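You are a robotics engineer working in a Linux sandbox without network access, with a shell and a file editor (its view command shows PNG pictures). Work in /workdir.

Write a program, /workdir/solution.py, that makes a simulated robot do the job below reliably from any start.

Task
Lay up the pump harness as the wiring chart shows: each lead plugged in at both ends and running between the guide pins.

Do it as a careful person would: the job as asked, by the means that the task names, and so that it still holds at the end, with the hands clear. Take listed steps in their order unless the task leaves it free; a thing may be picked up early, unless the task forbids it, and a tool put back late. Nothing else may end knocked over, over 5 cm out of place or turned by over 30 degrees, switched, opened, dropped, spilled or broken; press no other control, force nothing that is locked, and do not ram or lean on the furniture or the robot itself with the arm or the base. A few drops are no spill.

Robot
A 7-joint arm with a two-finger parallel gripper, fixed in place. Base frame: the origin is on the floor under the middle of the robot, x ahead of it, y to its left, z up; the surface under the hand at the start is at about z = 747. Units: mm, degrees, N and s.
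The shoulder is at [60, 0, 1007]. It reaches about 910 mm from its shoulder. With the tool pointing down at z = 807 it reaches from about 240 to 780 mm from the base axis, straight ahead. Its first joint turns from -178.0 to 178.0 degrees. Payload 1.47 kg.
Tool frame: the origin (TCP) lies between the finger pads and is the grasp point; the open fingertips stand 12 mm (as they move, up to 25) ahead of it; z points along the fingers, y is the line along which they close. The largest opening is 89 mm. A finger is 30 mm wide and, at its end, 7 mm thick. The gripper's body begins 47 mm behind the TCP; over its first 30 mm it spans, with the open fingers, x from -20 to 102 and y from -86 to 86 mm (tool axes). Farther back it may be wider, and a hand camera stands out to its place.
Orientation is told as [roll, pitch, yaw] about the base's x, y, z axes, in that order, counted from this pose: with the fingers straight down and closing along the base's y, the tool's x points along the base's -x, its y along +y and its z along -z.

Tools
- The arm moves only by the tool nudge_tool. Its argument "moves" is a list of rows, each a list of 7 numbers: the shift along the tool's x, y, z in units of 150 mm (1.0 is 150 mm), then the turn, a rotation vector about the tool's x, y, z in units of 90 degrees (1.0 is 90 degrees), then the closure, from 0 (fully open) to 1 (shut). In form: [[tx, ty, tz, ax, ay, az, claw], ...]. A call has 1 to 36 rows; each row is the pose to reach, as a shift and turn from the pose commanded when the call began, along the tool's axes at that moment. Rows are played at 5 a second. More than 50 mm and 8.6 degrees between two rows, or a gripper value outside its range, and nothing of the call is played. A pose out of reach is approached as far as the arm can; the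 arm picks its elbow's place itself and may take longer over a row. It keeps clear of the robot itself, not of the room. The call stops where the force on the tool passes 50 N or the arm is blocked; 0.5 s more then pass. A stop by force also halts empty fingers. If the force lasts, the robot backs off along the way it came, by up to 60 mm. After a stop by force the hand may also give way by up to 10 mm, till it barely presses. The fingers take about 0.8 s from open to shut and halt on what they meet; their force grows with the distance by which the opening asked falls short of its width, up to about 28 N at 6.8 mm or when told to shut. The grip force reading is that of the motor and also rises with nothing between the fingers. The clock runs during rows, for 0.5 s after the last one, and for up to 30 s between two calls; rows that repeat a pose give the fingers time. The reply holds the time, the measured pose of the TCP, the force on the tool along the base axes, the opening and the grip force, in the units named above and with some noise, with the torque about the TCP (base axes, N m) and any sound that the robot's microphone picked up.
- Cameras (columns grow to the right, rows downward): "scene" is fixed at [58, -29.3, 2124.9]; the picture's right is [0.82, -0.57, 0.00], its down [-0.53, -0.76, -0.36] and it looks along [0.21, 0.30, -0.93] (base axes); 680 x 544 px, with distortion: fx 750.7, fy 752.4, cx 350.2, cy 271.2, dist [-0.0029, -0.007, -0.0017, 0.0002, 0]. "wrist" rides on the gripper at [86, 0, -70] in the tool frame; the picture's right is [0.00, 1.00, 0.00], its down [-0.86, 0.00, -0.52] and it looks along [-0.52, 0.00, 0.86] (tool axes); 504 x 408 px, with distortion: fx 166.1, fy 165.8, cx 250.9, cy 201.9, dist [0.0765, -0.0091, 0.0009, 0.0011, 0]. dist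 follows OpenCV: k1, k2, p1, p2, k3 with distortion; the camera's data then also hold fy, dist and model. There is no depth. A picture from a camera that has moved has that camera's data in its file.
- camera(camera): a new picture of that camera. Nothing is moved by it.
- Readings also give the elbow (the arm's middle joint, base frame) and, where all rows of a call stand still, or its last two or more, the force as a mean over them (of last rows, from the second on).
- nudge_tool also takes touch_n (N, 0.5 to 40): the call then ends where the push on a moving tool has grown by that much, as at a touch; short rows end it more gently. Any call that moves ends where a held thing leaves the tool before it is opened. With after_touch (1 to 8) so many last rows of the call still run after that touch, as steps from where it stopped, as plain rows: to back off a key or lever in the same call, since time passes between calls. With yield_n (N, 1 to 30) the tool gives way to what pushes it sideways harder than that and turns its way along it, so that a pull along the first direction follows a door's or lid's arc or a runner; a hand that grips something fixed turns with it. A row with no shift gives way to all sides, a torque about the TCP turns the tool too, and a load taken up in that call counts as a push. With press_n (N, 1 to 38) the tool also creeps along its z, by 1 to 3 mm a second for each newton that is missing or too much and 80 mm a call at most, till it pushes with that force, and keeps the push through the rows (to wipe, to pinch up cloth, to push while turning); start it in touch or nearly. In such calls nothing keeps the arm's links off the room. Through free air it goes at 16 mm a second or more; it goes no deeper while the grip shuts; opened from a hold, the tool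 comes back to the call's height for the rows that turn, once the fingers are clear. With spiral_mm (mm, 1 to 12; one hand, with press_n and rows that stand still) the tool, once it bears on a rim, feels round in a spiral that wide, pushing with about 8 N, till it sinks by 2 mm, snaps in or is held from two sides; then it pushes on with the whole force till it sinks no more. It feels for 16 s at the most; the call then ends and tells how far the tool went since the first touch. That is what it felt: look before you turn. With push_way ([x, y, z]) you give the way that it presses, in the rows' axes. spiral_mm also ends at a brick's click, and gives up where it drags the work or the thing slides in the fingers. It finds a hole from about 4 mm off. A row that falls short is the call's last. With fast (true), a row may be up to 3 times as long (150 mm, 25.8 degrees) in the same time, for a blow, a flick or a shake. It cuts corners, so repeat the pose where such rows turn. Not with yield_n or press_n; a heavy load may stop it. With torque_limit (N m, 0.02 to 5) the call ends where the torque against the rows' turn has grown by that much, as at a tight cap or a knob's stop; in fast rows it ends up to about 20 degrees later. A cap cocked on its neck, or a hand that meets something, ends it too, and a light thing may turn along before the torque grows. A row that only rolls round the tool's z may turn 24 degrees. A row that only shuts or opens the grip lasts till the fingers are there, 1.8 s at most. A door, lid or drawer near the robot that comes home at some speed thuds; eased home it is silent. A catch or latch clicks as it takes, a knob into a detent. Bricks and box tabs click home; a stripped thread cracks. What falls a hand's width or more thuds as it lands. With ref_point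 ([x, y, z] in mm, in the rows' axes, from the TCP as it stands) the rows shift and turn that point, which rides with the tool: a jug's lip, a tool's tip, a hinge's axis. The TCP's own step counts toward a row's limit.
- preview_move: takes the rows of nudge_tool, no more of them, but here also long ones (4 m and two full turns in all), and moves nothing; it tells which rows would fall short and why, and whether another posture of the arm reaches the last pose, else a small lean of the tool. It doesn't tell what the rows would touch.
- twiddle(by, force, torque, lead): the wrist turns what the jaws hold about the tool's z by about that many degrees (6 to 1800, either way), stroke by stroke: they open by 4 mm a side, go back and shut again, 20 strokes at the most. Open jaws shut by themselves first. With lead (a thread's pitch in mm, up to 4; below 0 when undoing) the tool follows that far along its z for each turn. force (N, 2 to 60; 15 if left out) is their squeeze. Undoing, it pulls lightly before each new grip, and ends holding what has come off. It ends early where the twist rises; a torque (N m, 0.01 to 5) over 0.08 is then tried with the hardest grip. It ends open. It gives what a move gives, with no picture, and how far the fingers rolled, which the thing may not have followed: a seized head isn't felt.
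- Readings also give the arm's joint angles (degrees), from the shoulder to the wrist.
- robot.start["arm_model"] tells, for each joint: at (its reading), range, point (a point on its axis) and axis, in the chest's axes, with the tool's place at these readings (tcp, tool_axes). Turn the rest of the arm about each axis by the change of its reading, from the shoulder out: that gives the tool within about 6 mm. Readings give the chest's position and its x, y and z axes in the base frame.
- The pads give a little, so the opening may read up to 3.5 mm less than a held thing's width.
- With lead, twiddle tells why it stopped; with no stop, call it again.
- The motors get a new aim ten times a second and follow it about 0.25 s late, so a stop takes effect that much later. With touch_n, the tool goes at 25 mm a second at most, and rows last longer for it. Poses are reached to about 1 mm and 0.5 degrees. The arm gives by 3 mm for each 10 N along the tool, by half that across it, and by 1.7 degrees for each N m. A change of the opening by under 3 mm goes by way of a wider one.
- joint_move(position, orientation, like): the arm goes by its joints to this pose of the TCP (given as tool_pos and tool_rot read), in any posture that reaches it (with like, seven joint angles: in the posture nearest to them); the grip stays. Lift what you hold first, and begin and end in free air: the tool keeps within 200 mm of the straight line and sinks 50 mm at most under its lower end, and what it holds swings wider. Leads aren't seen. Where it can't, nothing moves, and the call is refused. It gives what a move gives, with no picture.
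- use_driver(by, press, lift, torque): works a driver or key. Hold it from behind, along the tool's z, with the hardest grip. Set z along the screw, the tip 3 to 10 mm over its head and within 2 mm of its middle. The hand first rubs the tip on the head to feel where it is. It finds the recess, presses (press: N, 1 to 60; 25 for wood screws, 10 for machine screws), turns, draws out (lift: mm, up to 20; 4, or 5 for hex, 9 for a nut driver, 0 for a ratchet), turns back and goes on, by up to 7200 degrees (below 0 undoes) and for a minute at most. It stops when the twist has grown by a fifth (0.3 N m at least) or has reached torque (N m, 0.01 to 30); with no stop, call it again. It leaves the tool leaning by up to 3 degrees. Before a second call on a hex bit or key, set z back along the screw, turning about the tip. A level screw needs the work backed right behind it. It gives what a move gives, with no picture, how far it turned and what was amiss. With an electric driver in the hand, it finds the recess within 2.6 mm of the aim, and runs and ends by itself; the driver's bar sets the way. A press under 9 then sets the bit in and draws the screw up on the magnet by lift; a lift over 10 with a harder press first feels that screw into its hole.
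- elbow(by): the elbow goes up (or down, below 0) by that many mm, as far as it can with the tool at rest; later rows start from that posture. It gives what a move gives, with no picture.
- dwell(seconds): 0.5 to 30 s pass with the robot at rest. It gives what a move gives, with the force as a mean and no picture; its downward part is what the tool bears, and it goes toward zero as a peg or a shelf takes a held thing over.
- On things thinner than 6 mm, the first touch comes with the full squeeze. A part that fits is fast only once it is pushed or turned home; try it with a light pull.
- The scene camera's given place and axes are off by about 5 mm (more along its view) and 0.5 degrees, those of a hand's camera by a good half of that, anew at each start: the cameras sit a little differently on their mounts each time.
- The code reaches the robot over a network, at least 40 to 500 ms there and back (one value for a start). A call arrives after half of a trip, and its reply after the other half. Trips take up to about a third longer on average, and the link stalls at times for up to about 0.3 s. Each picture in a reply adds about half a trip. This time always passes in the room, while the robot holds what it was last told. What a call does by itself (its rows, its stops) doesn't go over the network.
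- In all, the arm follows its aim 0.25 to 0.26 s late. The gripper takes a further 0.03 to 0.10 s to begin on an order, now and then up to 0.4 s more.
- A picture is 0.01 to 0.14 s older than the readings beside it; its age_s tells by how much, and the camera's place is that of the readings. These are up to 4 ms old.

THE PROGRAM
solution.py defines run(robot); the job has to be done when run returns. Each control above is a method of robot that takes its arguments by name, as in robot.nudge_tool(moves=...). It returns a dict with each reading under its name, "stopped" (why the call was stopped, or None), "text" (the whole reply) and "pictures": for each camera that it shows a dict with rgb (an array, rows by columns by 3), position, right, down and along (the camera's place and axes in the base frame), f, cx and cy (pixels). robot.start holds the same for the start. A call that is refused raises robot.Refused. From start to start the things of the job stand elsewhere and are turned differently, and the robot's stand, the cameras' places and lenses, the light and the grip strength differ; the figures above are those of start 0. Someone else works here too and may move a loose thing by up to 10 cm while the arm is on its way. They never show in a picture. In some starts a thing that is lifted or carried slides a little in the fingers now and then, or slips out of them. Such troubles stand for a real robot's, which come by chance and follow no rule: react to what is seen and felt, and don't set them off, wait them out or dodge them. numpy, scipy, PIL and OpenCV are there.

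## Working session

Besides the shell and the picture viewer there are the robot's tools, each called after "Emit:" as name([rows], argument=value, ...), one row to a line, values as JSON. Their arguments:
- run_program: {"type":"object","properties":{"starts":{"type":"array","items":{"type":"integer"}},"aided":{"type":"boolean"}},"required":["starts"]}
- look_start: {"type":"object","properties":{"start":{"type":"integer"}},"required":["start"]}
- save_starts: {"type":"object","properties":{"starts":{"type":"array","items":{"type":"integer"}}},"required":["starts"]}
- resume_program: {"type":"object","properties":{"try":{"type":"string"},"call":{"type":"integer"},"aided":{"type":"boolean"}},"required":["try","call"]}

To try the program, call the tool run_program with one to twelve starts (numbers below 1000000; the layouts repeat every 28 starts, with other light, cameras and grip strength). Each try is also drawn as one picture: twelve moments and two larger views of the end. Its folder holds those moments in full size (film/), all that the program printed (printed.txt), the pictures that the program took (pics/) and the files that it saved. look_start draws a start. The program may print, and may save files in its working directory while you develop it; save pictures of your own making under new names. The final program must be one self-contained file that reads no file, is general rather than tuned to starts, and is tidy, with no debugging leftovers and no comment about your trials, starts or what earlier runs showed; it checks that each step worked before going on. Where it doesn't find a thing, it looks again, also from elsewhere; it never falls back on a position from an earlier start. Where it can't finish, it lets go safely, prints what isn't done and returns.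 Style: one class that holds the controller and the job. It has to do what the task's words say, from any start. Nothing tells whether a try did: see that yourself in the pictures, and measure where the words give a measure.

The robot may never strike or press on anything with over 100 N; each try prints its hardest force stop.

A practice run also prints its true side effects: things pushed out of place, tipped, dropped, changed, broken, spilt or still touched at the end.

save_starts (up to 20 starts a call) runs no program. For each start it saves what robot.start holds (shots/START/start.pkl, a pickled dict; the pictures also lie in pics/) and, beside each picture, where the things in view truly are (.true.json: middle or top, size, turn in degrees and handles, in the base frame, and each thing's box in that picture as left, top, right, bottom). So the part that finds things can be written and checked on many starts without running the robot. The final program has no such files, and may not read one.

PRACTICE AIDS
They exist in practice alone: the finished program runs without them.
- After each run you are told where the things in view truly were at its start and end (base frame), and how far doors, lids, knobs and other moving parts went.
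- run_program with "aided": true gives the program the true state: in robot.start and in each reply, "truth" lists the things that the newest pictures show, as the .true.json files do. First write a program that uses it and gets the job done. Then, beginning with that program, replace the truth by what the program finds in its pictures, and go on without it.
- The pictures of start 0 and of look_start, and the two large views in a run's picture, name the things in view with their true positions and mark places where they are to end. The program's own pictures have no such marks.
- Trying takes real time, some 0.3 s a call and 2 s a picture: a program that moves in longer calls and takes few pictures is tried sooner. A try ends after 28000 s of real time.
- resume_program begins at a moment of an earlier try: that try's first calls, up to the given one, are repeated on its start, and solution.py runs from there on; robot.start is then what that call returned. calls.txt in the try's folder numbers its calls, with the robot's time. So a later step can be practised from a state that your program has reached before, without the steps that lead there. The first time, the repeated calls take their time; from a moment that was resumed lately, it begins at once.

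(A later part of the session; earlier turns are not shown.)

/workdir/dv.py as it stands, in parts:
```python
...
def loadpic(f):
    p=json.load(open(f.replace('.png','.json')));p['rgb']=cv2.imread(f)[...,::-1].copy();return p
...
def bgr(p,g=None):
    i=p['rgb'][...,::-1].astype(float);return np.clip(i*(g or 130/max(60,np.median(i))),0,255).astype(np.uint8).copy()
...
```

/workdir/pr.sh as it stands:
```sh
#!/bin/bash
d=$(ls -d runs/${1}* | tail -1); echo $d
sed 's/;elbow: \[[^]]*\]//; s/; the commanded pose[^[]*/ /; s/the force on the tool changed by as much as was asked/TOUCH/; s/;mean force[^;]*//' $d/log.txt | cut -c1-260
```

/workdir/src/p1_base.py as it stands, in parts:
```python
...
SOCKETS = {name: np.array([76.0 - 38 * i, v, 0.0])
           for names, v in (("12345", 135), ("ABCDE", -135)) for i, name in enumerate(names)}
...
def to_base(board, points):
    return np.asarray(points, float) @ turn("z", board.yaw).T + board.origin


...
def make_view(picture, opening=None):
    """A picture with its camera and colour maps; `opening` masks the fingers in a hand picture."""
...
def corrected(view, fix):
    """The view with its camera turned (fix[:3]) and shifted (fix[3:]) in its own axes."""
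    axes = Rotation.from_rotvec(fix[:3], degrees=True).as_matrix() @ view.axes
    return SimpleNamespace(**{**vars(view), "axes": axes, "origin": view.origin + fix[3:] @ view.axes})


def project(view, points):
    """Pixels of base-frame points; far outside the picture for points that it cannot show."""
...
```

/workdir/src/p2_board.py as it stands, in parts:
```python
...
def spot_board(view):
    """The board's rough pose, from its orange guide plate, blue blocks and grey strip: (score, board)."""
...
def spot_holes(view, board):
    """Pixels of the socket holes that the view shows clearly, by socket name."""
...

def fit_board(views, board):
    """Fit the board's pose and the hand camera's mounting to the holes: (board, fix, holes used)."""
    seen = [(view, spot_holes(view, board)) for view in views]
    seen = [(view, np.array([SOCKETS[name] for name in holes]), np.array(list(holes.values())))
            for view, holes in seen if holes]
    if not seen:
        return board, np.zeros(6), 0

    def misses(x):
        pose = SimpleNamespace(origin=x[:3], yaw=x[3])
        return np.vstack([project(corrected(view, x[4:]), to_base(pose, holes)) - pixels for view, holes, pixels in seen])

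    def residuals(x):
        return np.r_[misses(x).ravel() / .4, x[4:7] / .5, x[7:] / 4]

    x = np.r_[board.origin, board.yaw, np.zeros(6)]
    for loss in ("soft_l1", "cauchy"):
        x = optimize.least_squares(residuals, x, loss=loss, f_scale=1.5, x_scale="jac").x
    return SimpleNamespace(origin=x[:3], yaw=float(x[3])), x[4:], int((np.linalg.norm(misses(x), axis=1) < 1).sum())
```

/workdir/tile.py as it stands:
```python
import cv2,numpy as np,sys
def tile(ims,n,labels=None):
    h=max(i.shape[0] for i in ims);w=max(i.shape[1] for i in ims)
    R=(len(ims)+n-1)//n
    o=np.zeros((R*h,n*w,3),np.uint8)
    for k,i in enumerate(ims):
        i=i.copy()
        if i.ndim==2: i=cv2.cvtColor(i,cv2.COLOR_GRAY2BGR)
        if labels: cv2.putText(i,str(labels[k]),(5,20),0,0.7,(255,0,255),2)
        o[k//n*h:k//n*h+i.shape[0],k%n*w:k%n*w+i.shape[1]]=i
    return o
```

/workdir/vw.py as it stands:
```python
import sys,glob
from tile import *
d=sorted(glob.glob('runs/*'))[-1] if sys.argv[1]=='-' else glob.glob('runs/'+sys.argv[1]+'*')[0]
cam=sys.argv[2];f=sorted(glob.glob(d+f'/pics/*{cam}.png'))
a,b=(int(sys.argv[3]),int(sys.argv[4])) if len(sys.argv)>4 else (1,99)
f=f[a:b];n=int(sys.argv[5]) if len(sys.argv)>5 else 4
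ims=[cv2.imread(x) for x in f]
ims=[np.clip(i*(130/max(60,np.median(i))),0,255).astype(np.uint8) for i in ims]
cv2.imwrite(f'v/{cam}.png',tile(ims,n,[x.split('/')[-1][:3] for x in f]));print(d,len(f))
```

Emit:
run_program(starts=[1,14,16,17,20,6,10,19], aided=true)

```text
start 1: the program ran to its end; ended at 52 s after 25 calls; force stops 0; side effects: none; picture: runs/017_start1/film.png
truly, at the start (base frame, mm): red harness lead middle [113.0, 715.0, 744.0]; red harness plug middle [26.0, 611.0, 746.0], turned -38.0 degrees; red harness plug middle [50.0, 601.0, 746.0], turned -38.0 degrees; blue harness lead middle [447.0, 324.0, 752.0]; blue harness plug middle [329.0, 264.0, 746.0], turned -41.0 degrees; blue harness plug middle [363.0, 235.0, 746.0], turned -41.0 degrees; yellow harness lead middle [523.0, 237.0, 743.0]; yellow harness plug middle [413.0, 161.0, 746.0], turned -46.0 degrees; yellow harness plug middle [444.0, 130.0, 746.0], turned -46.0 degrees; green harness lead middle [64.0, 703.0, 744.0]; green harness plug middle [-59.0, 668.0, 746.0], turned -59.0 degrees; green harness plug middle [-48.0, 622.0, 746.0], turned -58.0 degrees; black harness lead middle [176.0, 607.0, 743.0]; black harness plug middle [89.0, 537.0, 746.0], turned -73.0 degrees; black harness plug middle [102.0, 495.0, 746.0], turned -73.0 degrees
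truly, at the end (base frame, mm): red harness lead middle [113.0, 715.0, 744.0]; red harness plug middle [26.0, 611.0, 746.0], turned -38.0 degrees; red harness plug middle [50.0, 601.0, 746.0], turned -38.0 degrees; blue harness lead middle [447.0, 324.0, 752.0]; blue harness plug middle [329.0, 264.0, 746.0], turned -41.0 degrees; blue harness plug middle [363.0, 235.0, 746.0], turned -41.0 degrees; yellow harness lead middle [523.0, 237.0, 743.0]; yellow harness plug middle [413.0, 161.0, 746.0], turned -46.0 degrees; yellow harness plug middle [444.0, 130.0, 746.0], turned -46.0 degrees; green harness lead middle [64.0, 703.0, 744.0]; green harness plug middle [-59.0, 668.0, 746.0], turned -59.0 degrees; green harness plug middle [-48.0, 622.0, 746.0], turned -58.0 degrees; black harness lead middle [176.0, 607.0, 743.0]; black harness plug middle [89.0, 537.0, 746.0], turned -73.0 degrees; black harness plug middle [102.0, 495.0, 746.0], turned -73.0 degrees

start 14: the program ran to its end; ended at 51 s after 25 calls; force stops 0; side effects: none; picture: runs/017_start14/film.png
truly, at the start (base frame, mm): red harness lead middle [509.0, 313.0, 743.0]; red harness plug middle [392.0, 319.0, 746.0], turned -75.0 degrees; red harness plug middle [367.0, 298.0, 746.0], turned -88.0 degrees; blue harness lead middle [413.0, -283.0, 743.0]; blue harness plug middle [284.0, -249.0, 746.0], turned -95.0 degrees; blue harness plug middle [280.0, -293.0, 746.0], turned -95.0 degrees; yellow harness lead middle [492.0, -381.0, 743.0]; yellow harness plug middle [359.0, -367.0, 746.0], turned -86.0 degrees; yellow harness plug middle [362.0, -411.0, 746.0], turned -86.0 degrees; green harness lead middle [427.0, 394.0, 743.0]; green harness plug middle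 [301.0, 436.0, 746.0], turned -104.0 degrees; green harness plug middle [295.0, 394.0, 746.0], turned -96.0 degrees; black harness lead middle [441.0, 218.0, 743.0]; black harness plug middle [315.0, 210.0, 746.0], turned -91.0 degrees; black harness plug middle [315.0, 166.0, 746.0], turned -91.0 degrees; wiring chart middle [755.0, 51.0, 873.0], turned -82.0 degrees
truly, at the end (base frame, mm): red harness lead middle [509.0, 313.0, 743.0]; red harness plug middle [392.0, 319.0, 746.0], turned -75.0 degrees; red harness plug middle [367.0, 298.0, 746.0], turned -88.0 degrees; blue harness lead middle [413.0, -283.0, 743.0]; blue harness plug middle [284.0, -249.0, 746.0], turned -95.0 degrees; blue harness plug middle [280.0, -293.0, 746.0], turned -95.0 degrees; yellow harness lead middle [492.0, -381.0, 743.0]; yellow harness plug middle [359.0, -367.0, 746.0], turned -86.0 degrees; yellow harness plug middle [362.0, -411.0, 746.0], turned -86.0 degrees; green harness lead middle [427.0, 394.0, 743.0]; green harness plug middle [301.0, 436.0, 746.0], turned -104.0 degrees; green harness plug middle [295.0, 394.0, 746.0], turned -96.0 degrees; black harness lead middle [441.0, 218.0, 743.0]; black harness plug middle [315.0, 210.0, 746.0], turned -91.0 degrees; black harness plug middle [315.0, 166.0, 746.0], turned -91.0 degrees

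start 16: the program ran to its end; ended at 48 s after 25 calls; force stops 0; side effects: none; picture: runs/017_start16/film.png
truly, at the start (base frame, mm): red harness lead middle [361.0, 401.0, 743.0]; red harness plug middle [242.0, 342.0, 746.0], turned -55.0 degrees; red harness plug middle [266.0, 306.0, 746.0], turned -55.0 degrees; blue harness lead middle [520.0, -227.0, 743.0]; blue harness plug middle [386.0, -245.0, 746.0], turned -66.0 degrees; blue harness plug middle [404.0, -286.0, 746.0], turned -66.0 degrees; yellow harness lead middle [523.0, -373.0, 743.0]; yellow harness plug middle [389.0, -366.0, 746.0], turned -83.0 degrees; yellow harness plug middle [394.0, -410.0, 746.0], turned -83.0 degrees; green harness lead middle [471.0, 426.0, 744.0]; green harness plug middle [348.0, 475.0, 747.0], turned -102.0 degrees; green harness plug middle [343.0, 453.0, 746.0], turned -111.0 degrees; black harness lead middle [360.0, 67.0, 762.0]; black harness plug middle [257.0, 140.0, 746.0], turned -116.0 degrees; black harness plug middle [238.0, 101.0, 746.0], turned -116.0 degrees; wiring chart middle [726.0, 106.0, 873.0], turned -101.0 degrees
truly, at the end (base frame, mm): red harness lead middle [361.0, 401.0, 743.0]; red harness plug middle [242.0, 342.0, 746.0], turned -55.0 degrees; red harness plug middle [266.0, 306.0, 746.0], turned -55.0 degrees; blue harness lead middle [520.0, -227.0, 743.0]; blue harness plug middle [386.0, -245.0, 746.0], turned -66.0 degrees; blue harness plug middle [404.0, -286.0, 746.0], turned -66.0 degrees; yellow harness lead middle [523.0, -373.0, 743.0]; yellow harness plug middle [389.0, -366.0, 746.0], turned -83.0 degrees; yellow harness plug middle [394.0, -410.0, 746.0], turned -83.0 degrees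; green harness lead middle [471.0, 426.0, 744.0]; green harness plug middle [348.0, 475.0, 747.0], turned -102.0 degrees; green harness plug middle [343.0, 453.0, 746.0], turned -111.0 degrees; black harness lead middle [360.0, 67.0, 762.0]; black harness plug middle [257.0, 140.0, 746.0], turned -116.0 degrees; black harness plug middle [238.0, 101.0, 746.0], turned -116.0 degrees

start 17: the program ran to its end; ended at 53 s after 25 calls; force stops 0; side effects: none; picture: runs/017_start17/film.png
truly, at the start (base frame, mm): red harness lead middle [591.0, 246.0, 744.0]; red harness plug middle [457.0, 289.0, 746.0], turned -95.0 degrees; red harness plug middle [470.0, 245.0, 746.0], turned -114.0 degrees; blue harness lead middle [445.0, -257.0, 743.0]; blue harness plug middle [309.0, -271.0, 746.0], turned -57.0 degrees; blue harness plug middle [333.0, -308.0, 746.0], turned -57.0 degrees; yellow harness lead middle [584.0, -413.0, 743.0]; yellow harness plug middle [452.0, -400.0, 746.0], turned -86.0 degrees; yellow harness plug middle [455.0, -444.0, 746.0], turned -86.0 degrees; green harness lead middle [469.0, 405.0, 743.0]; green harness plug middle [336.0, 389.0, 746.0], turned -73.0 degrees; green harness plug middle [349.0, 347.0, 746.0], turned -73.0 degrees; black harness lead middle [485.0, 202.0, 743.0]; black harness plug middle [352.0, 193.0, 746.0], turned -77.0 degrees; black harness plug middle [362.0, 149.0, 746.0], turned -76.0 degrees; wiring chart middle [755.0, 32.0, 873.0], turned -99.0 degrees
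truly, at the end (base frame, mm): red harness lead middle [591.0, 246.0, 744.0]; red harness plug middle [457.0, 289.0, 746.0], turned -95.0 degrees; red harness plug middle [470.0, 245.0, 746.0], turned -114.0 degrees; blue harness lead middle [445.0, -257.0, 743.0]; blue harness plug middle [309.0, -271.0, 746.0], turned -57.0 degrees; blue harness plug middle [333.0, -308.0, 746.0], turned -57.0 degrees; yellow harness lead middle [584.0, -413.0, 743.0]; yellow harness plug middle [452.0, -400.0, 746.0], turned -86.0 degrees; yellow harness plug middle [455.0, -444.0, 746.0], turned -86.0 degrees; green harness lead middle [469.0, 405.0, 743.0]; green harness plug middle [336.0, 389.0, 746.0], turned -73.0 degrees; green harness plug middle [349.0, 347.0, 746.0], turned -73.0 degrees; black harness lead middle [485.0, 202.0, 743.0]; black harness plug middle [352.0, 193.0, 746.0], turned -77.0 degrees; black harness plug middle [362.0, 149.0, 746.0], turned -76.0 degrees

start 20: the program ran to its end; ended at 48 s after 25 calls; force stops 0; side effects: none; picture: runs/017_start20/film.png
truly, at the start (base frame, mm): red harness lead middle [574.0, 228.0, 743.0]; red harness plug middle [440.0, 222.0, 746.0], turned -78.0 degrees; red harness plug middle [449.0, 179.0, 746.0], turned -78.0 degrees; blue harness lead middle [449.0, -342.0, 743.0]; blue harness plug middle [317.0, -323.0, 746.0], turned -88.0 degrees; blue harness plug middle [318.0, -367.0, 746.0], turned -88.0 degrees; yellow harness lead middle [521.0, -522.0, 743.0]; yellow harness plug middle [399.0, -470.0, 746.0], turned -104.0 degrees; yellow harness plug middle [388.0, -513.0, 746.0], turned -104.0 degrees; green harness lead middle [559.0, 403.0, 743.0]; green harness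 plug middle [439.0, 344.0, 746.0], turned -54.0 degrees; green harness plug middle [465.0, 308.0, 746.0], turned -54.0 degrees; black harness lead middle [392.0, 103.0, 743.0]; black harness plug middle [296.0, 46.0, 746.0], turned -79.0 degrees; black harness plug middle [305.0, 3.0, 746.0], turned -79.0 degrees
truly, at the end (base frame, mm): red harness lead middle [574.0, 228.0, 743.0]; red harness plug middle [440.0, 222.0, 746.0], turned -78.0 degrees; red harness plug middle [449.0, 179.0, 746.0], turned -78.0 degrees; blue harness lead middle [449.0, -342.0, 743.0]; blue harness plug middle [317.0, -323.0, 746.0], turned -88.0 degrees; blue harness plug middle [318.0, -367.0, 746.0], turned -88.0 degrees; yellow harness lead middle [521.0, -522.0, 743.0]; yellow harness plug middle [399.0, -470.0, 746.0], turned -104.0 degrees; yellow harness plug middle [388.0, -513.0, 746.0], turned -104.0 degrees; green harness lead middle [559.0, 403.0, 743.0]; green harness plug middle [439.0, 344.0, 746.0], turned -54.0 degrees; green harness plug middle [465.0, 308.0, 746.0], turned -54.0 degrees; black harness lead middle [392.0, 103.0, 743.0]; black harness plug middle [296.0, 46.0, 746.0], turned -79.0 degrees; black harness plug middle [305.0, 3.0, 746.0], turned -79.0 degrees

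start 6: the program ran to its end; ended at 112 s after 53 calls; force stops 0; side effects: none; picture: runs/017_start6/film.png
truly, at the start (base frame, mm): red harness lead middle [468.0, 431.0, 743.0]; red harness plug middle [334.0, 433.0, 746.0], turned -81.0 degrees; red harness plug middle [341.0, 389.0, 746.0], turned -81.0 degrees; blue harness lead middle [446.0, -136.0, 743.0]; blue harness plug middle [313.0, -127.0, 746.0], turned -85.0 degrees; blue harness plug middle [317.0, -170.0, 746.0], turned -85.0 degrees; yellow harness lead middle [525.0, -300.0, 743.0]; yellow harness plug middle [419.0, -219.0, 746.0], turned -118.0 degrees; yellow harness plug middle [399.0, -258.0, 746.0], turned -118.0 degrees; green harness lead middle [508.0, 608.0, 743.0]; green harness plug middle [375.0, 596.0, 746.0], turned -75.0 degrees; green harness plug middle [386.0, 553.0, 746.0], turned -75.0 degrees; black harness lead middle [392.0, 309.0, 743.0]; black harness plug middle [273.0, 318.0, 746.0], turned -109.0 degrees; black harness plug middle [259.0, 276.0, 746.0], turned -109.0 degrees; wiring chart middle [714.0, 1.0, 873.0], turned -88.0 degrees
truly, at the end (base frame, mm): red harness lead middle [468.0, 431.0, 743.0]; red harness plug middle [334.0, 433.0, 746.0], turned -81.0 degrees; red harness plug middle [341.0, 389.0, 746.0], turned -81.0 degrees; blue harness lead middle [446.0, -136.0, 743.0]; blue harness plug middle [313.0, -127.0, 746.0], turned -85.0 degrees; blue harness plug middle [317.0, -170.0, 746.0], turned -85.0 degrees; yellow harness lead middle [525.0, -300.0, 743.0]; yellow harness plug middle [419.0, -219.0, 746.0], turned -118.0 degrees; yellow harness plug middle [399.0, -258.0, 746.0], turned -118.0 degrees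; green harness lead middle [508.0, 608.0, 743.0]; green harness plug middle [375.0, 596.0, 746.0], turned -75.0 degrees; green harness plug middle [386.0, 553.0, 746.0], turned -75.0 degrees; black harness lead middle [392.0, 309.0, 743.0]; black harness plug middle [273.0, 318.0, 746.0], turned -109.0 degrees; black harness plug middle [259.0, 276.0, 746.0], turned -109.0 degrees
the sockets could not be measured

start 10: the program ran to its end; ended at 46 s after 25 calls; force stops 0; side effects: none; picture: runs/017_start10/film.png
truly, at the start (base frame, mm): red harness lead middle [505.0, 344.0, 744.0]; red harness plug middle [367.0, 345.0, 746.0], turned -81.0 degrees; red harness plug middle [385.0, 288.0, 746.0], turned -82.0 degrees; blue harness lead middle [512.0, -293.0, 743.0]; blue harness plug middle [404.0, -215.0, 746.0], turned -116.0 degrees; blue harness plug middle [384.0, -254.0, 746.0], turned -116.0 degrees; yellow harness lead middle [524.0, -354.0, 743.0]; yellow harness plug middle [396.0, -313.0, 746.0], turned -67.0 degrees; yellow harness plug middle [413.0, -354.0, 746.0], turned -67.0 degrees; green harness lead middle [452.0, 366.0, 743.0]; green harness plug middle [351.0, 454.0, 746.0], turned -119.0 degrees; green harness plug middle [328.0, 416.0, 746.0], turned -123.0 degrees; black harness lead middle [366.0, 205.0, 743.0]; black harness plug middle [248.0, 204.0, 746.0], turned -104.0 degrees; black harness plug middle [237.0, 162.0, 746.0], turned -104.0 degrees; lid middle [780.0, -500.0, 900.0], turned -90.0 degrees
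truly, at the end (base frame, mm): red harness lead middle [505.0, 344.0, 744.0]; red harness plug middle [367.0, 345.0, 746.0], turned -81.0 degrees; red harness plug middle [385.0, 288.0, 746.0], turned -82.0 degrees; blue harness lead middle [512.0, -293.0, 743.0]; blue harness plug middle [404.0, -215.0, 746.0], turned -116.0 degrees; blue harness plug middle [384.0, -254.0, 746.0], turned -116.0 degrees; yellow harness lead middle [524.0, -354.0, 743.0]; yellow harness plug middle [396.0, -313.0, 746.0], turned -67.0 degrees; yellow harness plug middle [413.0, -354.0, 746.0], turned -67.0 degrees; green harness lead middle [452.0, 366.0, 743.0]; green harness plug middle [351.0, 454.0, 746.0], turned -119.0 degrees; green harness plug middle [328.0, 416.0, 746.0], turned -123.0 degrees; black harness lead middle [366.0, 205.0, 743.0]; black harness plug middle [248.0, 204.0, 746.0], turned -104.0 degrees; black harness plug middle [237.0, 162.0, 746.0], turned -104.0 degrees

start 19: the program ran to its end; ended at 54 s after 25 calls; force stops 0; side effects: none; picture: runs/017_start19/film.png
truly, at the start (base frame, mm): red harness lead middle [460.0, 347.0, 743.0]; red harness plug middle [327.0, 336.0, 746.0], turned -76.0 degrees; red harness plug middle [337.0, 294.0, 746.0], turned -76.0 degrees; blue harness lead middle [384.0, -224.0, 743.0]; blue harness plug middle [272.0, -153.0, 746.0], turned -90.0 degrees; blue harness plug middle [271.0, -197.0, 746.0], turned -90.0 degrees; yellow harness lead middle [419.0, -345.0, 743.0]; yellow harness plug middle [290.0, -380.0, 746.0], turned -65.0 degrees; yellow harness plug middle [308.0, -420.0, 746.0], turned -65.0 degrees; green harness lead middle [539.0, 460.0, 743.0]; green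 harness plug middle [405.0, 466.0, 746.0], turned -83.0 degrees; green harness plug middle [410.0, 422.0, 746.0], turned -83.0 degrees; black harness lead middle [314.0, 195.0, 743.0]; black harness plug middle [237.0, 134.0, 746.0], turned -89.0 degrees; black harness plug middle [237.0, 90.0, 746.0], turned -89.0 degrees
truly, at the end (base frame, mm): red harness lead middle [460.0, 347.0, 743.0]; red harness plug middle [327.0, 336.0, 746.0], turned -76.0 degrees; red harness plug middle [337.0, 294.0, 746.0], turned -76.0 degrees; blue harness lead middle [384.0, -224.0, 743.0]; blue harness plug middle [272.0, -153.0, 746.0], turned -90.0 degrees; blue harness plug middle [271.0, -197.0, 746.0], turned -90.0 degrees; yellow harness lead middle [419.0, -345.0, 743.0]; yellow harness plug middle [290.0, -380.0, 746.0], turned -65.0 degrees; yellow harness plug middle [308.0, -420.0, 746.0], turned -65.0 degrees; green harness lead middle [539.0, 460.0, 743.0]; green harness plug middle [405.0, 466.0, 746.0], turned -83.0 degrees; green harness plug middle [410.0, 422.0, 746.0], turned -83.0 degrees; black harness lead middle [314.0, 195.0, 743.0]; black harness plug middle [237.0, 134.0, 746.0], turned -89.0 degrees; black harness plug middle [237.0, 90.0, 746.0], turned -89.0 degrees
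```

```bash
cd /workdir && cat > t8.py <<'E'
from dv import *
np.set_printoptions(suppress=True)
for d in sorted(glob.glob('runs/017_*')):
    fs=sorted(glob.glob(d+'/pics/*wrist.png'))[1:]
    V=[make_view(loadpic(f),26) for f in fs[:7]]
    sc,b=spot_board(V[0])
    b2,fix,n=fit_board(V,b)
    b3,fix3,n3=fit_board([corrected(v,fix) for v in V],b2)
    print(d[9:],len(fs),round(sc,2),b.origin.round(),b.yaw,[len(spot_holes(v,b)) for v in V],n,n3,b2.origin.round(1),round(b2.yaw,1),fix.round(1),b3.origin.round(1))
E
python3 t8.py; python3 vw.py 017_start6 wrist 1 7 3
```

```text
start1 11 0.82 [334. 479. 773.] 45.0 [4, 4, 3, 3, 3, 4, 3] 20 42 [335.6 477.2 774.2] 44.9 [ 0.1 -0.4 -0.1  2.6 -0.8  2.2] [335.6 477.1 773.9]
start10 11 0.71 [426.   1. 773.] 0.0 [5, 3, 4, 3, 3, 3, 3] 24 38 [424.6  -0.1 774. ] 0.1 [-0.  -0.3  0.1  1.4  0.3  2.8] [424.6  -0.1 774. ]
start14 11 0.54 [478.   0. 773.] 0.0 [3, 3, 5, 2, 2, 5, 2] 22 38 [475.1   0.2 773.4] -0.0 [ 0.2 -0.1  0.   0.4  2.6 -5.9] [475.1   0.3 773.2]
start16 11 0.73 [430.  -1. 773.] -1.5 [4, 3, 3, 5, 3, 3, 3] 24 31 [425.3   0.1 773.2] 0.1 [ 0.  -0.2 -0.1 -0.9  0.7  3.9] [425.2   0.1 773.2]
start17 11 0.81 [476. -51. 773.] 0.0 [5, 3, 4, 3, 3, 4, 3] 25 33 [474.9 -50.5 773.7] 0.1 [ 0.   0.2  0.1 -0.2 -0.2  2.8] [474.8 -50.5 773.7]
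start19 11 0.8 [422.   4. 773.] 0.0 [4, 3, 5, 2, 2, 5, 2] 23 35 [425.5   0.5 773.9] -0.0 [-0.2 -0.1  0.1  3.6 -5.2  3.9] [425.5   0.5 773.9]
start20 11 0.88 [474. -99. 773.] 0.0 [3, 3, 4, 2, 2, 3, 2] 19 32 [474.9 -99.1 774. ] 0.0 [-0.  -0.3  0.1 -1.1 -1.7  4. ] [474.9 -99.1 773.9]
start6 25 0.76 [427.  97. 773.] 0.0 [4, 2, 2, 2, 2, 2, 2] 15 33 [425.  100.8 773.9] 0.0 [ 0.1  0.1 -0.2 -3.6 -0.1  6.6] [425.  100.8 773.8]
runs/017_start6 6
```

View /workdir/v/wrist.png

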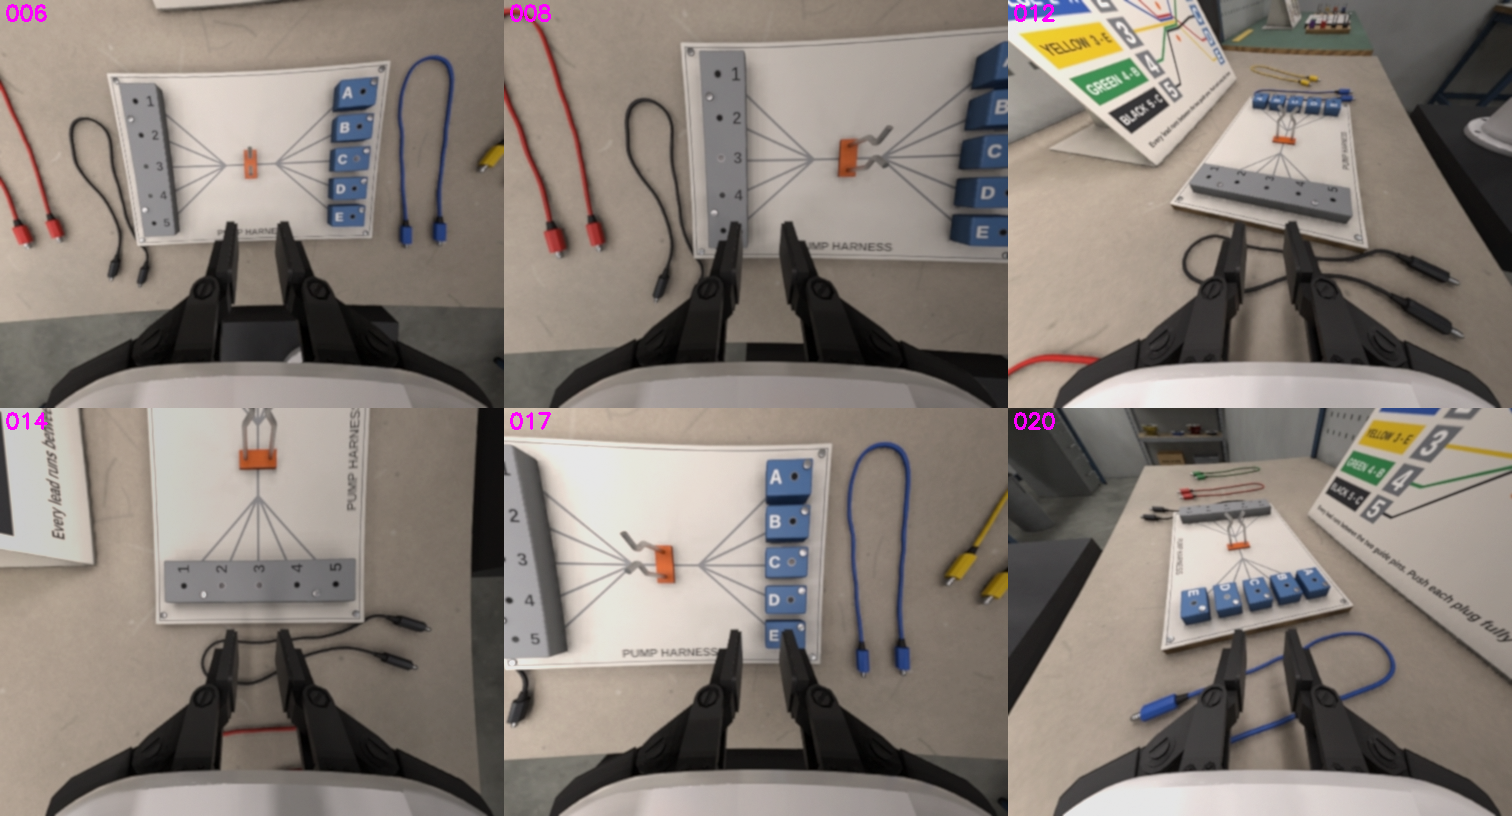

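```bash
cd /workdir && python3 - <<'E'
s=open('src/p2_board.py').read()
old=s[s.index("def fit_board"):]
new='''def fit_board(views, board):
    """Fit the board's pose and the hand camera's mounting to the holes: (board, fix, holes used)."""
    def unpack(x):
        return SimpleNamespace(origin=x[:3], yaw=float(x[3])), x[4:]

    def misses(x):
        pose, fix = unpack(x)
        return np.vstack([project(corrected(view, fix), to_base(pose, [SOCKETS[name] for name in holes]))
                          - list(holes.values()) for view, holes in seen])

    def residuals(x):
        return np.r_[misses(x).ravel() / .4, x[4:7] / .5, x[7:] / 4]

    x = np.r_[board.origin, board.yaw, np.zeros(6)]
    for loss in ("soft_l1", "soft_l1", "cauchy"):
        pose, fix = unpack(x)
        seen = [(view, spot_holes(corrected(view, fix), pose)) for view in views]
        seen = [(view, holes) for view, holes in seen if holes]
        if not seen:
            return board, np.zeros(6), 0
        x = optimize.least_squares(residuals, x, loss=loss, f_scale=1.5, x_scale="jac").x
    return *unpack(x), int((np.linalg.norm(misses(x), axis=1) < 1).sum())


'''
open('src/p2_board.py','w').write(s.replace(old,new))
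E
python3 t8.py | cut -c1-150; cat > t9.py <<'E'
from dv import *
ims=[];L=[]
for d in sorted(glob.glob('runs/017_*'))+['runs/016_start18','runs/016_start9','runs/016_start0']:
    fs=sorted(glob.glob(d+'/pics/*wrist.png'))
    ims.append(bgr(loadpic(fs[-2]))[:310]);L.append(d[14:])
cv2.imwrite('v/a.png',tile(ims,4,L))
E
python3 t9.py
```

```text
start1 11 0.82 [334. 479. 773.] 45.0 [4, 4, 3, 3, 3, 4, 3] 42 42 [335.6 477.1 773.9] 45.0 [ 0.1 -0.4 -0.   2.8 -0.8  2.5] [335.6 477.1 773.9]
start10 11 0.71 [426.   1. 773.] 0.0 [5, 3, 4, 3, 3, 3, 3] 39 39 [424.6  -0.1 774. ] 0.1 [-0.1 -0.3  0.1  1.3  0.4  2.8] [424.6  -0.1 773.9]
start14 11 0.54 [478.   0. 773.] 0.0 [3, 3, 5, 2, 2, 5, 2] 38 38 [475.    0.3 773.2] -0.0 [ 0.2 -0.  -0.   0.5  2.7 -5.8] [475.    0.3 773.2]
start16 11 0.73 [430.  -1. 773.] -1.5 [4, 3, 3, 5, 3, 3, 3] 31 31 [425.2   0.1 773.2] 0.1 [ 0.1 -0.2 -0.1 -0.8  0.5  3.9] [425.2   0.1 773.2]
start17 11 0.81 [476. -51. 773.] 0.0 [5, 3, 4, 3, 3, 4, 3] 33 33 [474.8 -50.5 773.7] 0.1 [ 0.   0.2  0.  -0.  -0.3  3. ] [474.8 -50.5 773.7]
start19 11 0.8 [422.   4. 773.] 0.0 [4, 3, 5, 2, 2, 5, 2] 35 35 [425.5   0.5 773.9] 0.0 [-0.3 -0.1  0.2  3.7 -5.2  3.9] [425.5   0.5 773.9]
start20 11 0.88 [474. -99. 773.] 0.0 [3, 3, 4, 2, 2, 3, 2] 32 32 [474.9 -99.1 773.9] 0.0 [ 0.1 -0.3  0.  -1.2 -2.1  3.9] [474.9 -99.1 773.9]
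start6 25 0.76 [427.  97. 773.] 0.0 [4, 2, 2, 2, 2, 2, 2] 33 33 [425.  100.8 773.8] 0.0 [ 0.1  0.1 -0.3 -3.8 -0.1  6.6] [425.  100.8 773.8]
```

View /workdir/v/a.png

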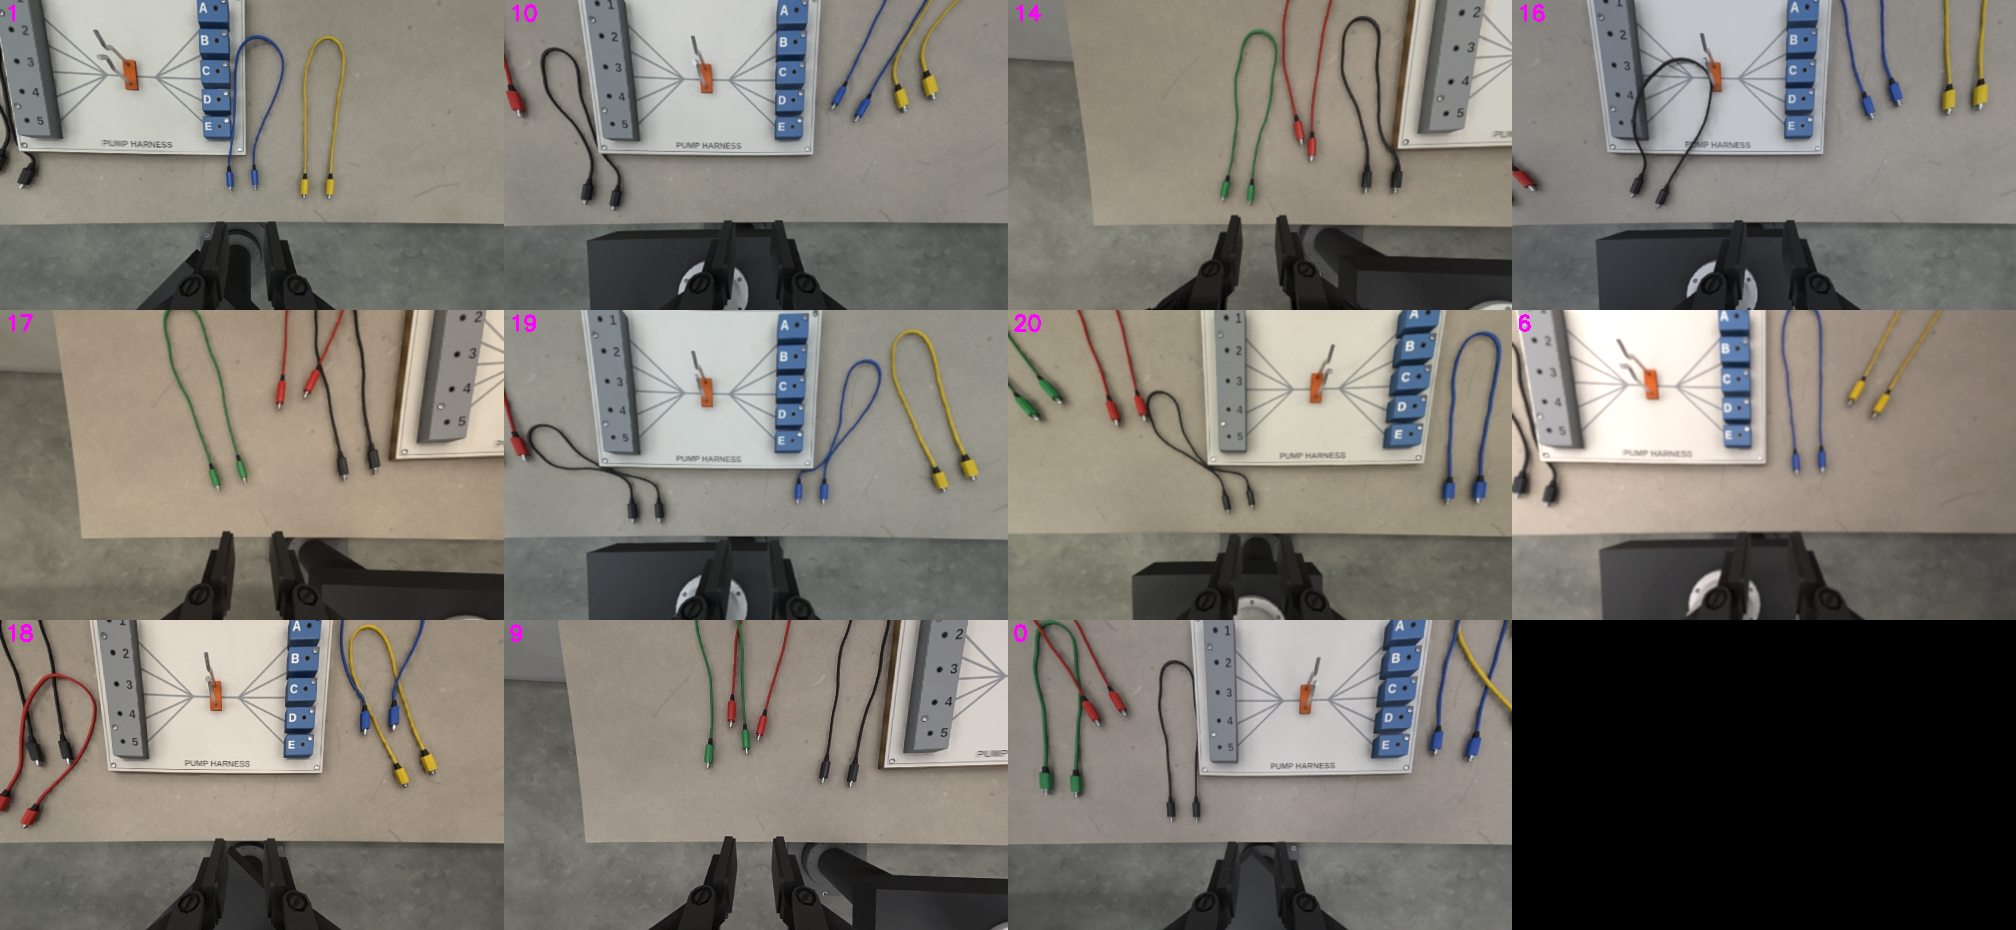

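```bash
cd /workdir && ./pr.sh 017_start10 | tail -9; tail -4 runs/017_start1/log.txt | cut -c1-520; cat kin.py | head -50
```

```text
  . pic 7 wrist
  . 18 41s nudge 21  P: [209.2, -379.1, 912.9];F: [0.1, 0.1, -0.1];op: 25.7 [8, -73, -77, 138, -53, 64, -36]
  . pic 8 wrist
  . 20 43s nudge 7  P: [208.9, -239.3, 912.8];F: [0.2, -0.1, 0.5];op: 25.7 [-13, -82, -63, 163, -49, 67, -30]
  . pic 9 wrist
  . 22 45s nudge 21  P: [208.7, -72.5, 946.0];F: [0.3, -0.4, 0.2];op: 25.7;out of reach, approached as far as the arm can: row 6 (row 6: the arm would meet the robot's body; short by 4.0 mm and 0.0 degrees) [-19, -116, -24, 180, -16, 91, -17]
  . pic 10 wrist
  . 24 46s nudge 11  P: [208.7, -72.4, 946.2];F: [-0.4, 0.3, -0.1];op: 25.7;out of reach, approached as far as the arm can: row 1 (row 1: the arm would meet the robot's body; short by 35.0 mm and 0.0 degrees) [-19, -115, -25, 180, -16, 91, -17]
  . pic 11 wrist
  . 22 50s nudge 21  P: [309.8, 197.5, 946.4];F: [-0.8, -1.0, -0.7];op: 25.8;elbow: [-84.0, 244.9, 922.9];out of reach, approached as far as the arm can: row 3 (row 3: the arm would meet the robot's body; short by 10.0 mm and 0.0 degrees) [128, 113, -132, 162, 85, 116, -65]
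  . pic 10 wrist
  . 24 51s nudge 14  P: [309.9, 197.6, 946.2];F: [1.0, 1.3, 0.1];op: 25.8;elbow: [-83.7, 250.7, 924.9];out of reach, approached as far as the arm can: row 1 (row 1: the arm would meet the robot's body; short by 34.0 mm and 0.0 degrees) [128, 113, -132, 161, 85, 116, -66]
  . pic 11 wrist
from lib0 import *
class Kin:
    def __init__(s,start):
        m=start['arm_model'];c=np.array(start['chest position'],float)
        s.q0=np.radians(m['at']);s.lim=np.array(m['range'],float);s.pt=np.array(m['point'])+c
        s.ax=np.array([unit(a) for a in m['axis']]);s.tcp=np.array(m['tcp'])+c;s.R=Rot.from_matrix(np.array(m['tool_axes']).T).as_matrix()
    def fk(s,q):
        d=np.radians(q)-s.q0;R=np.eye(3);t=np.zeros(3);P=[];A=[]
        E=Rot.from_rotvec(s.ax*d[:,None]).as_matrix()
        for i in range(7):
            P.append(R@s.pt[i]+t);A.append(R@s.ax[i]);t=t+R@(s.pt[i]-E[i]@s.pt[i]);R=R@E[i]
        return R@s.tcp+t,R@s.R,np.array(P),np.array(A)
    def ik(s,p,R,q,rest=None,n=60):
        q=np.array(q,float);W=np.array([1,.3,3,.3,1,.5,.3])
        for it in range(n):
            t,Q,P,A=s.fk(q);e=np.r_[(p-t)/300,Rot.from_matrix(R@Q.T).as_rotvec()]
            J=np.r_[np.cross(A,t-P).T/300,A.T];Ji=J.T@np.linalg.inv(J@J.T+1e-3*np.eye(6))
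            dq=Ji@e
            if rest is not None and it<n-8: dq+=.15*(np.eye(7)-Ji@J)@(W*np.radians(rest-q))
            dq*=min(1,.3/abs(dq).max());q=np.clip(q+np.degrees(dq),s.lim[:,0]+3,s.lim[:,1]-3)
        t,Q,P,A=s.fk(q)
        return q,np.linalg.norm(p-t)+300*Rot.from_matrix(R@Q.T).magnitude()
def grip_R(az,tilt):
    """tool x (camera side) has heading az when upright; tilt>0 swings the fingers toward the camera side"""
    return Rot.from_euler('z',az,degrees=True).as_matrix()@Rot.from_euler('y',-tilt,degrees=True).as_matrix()@np.diag([1.,-1,-1])
```

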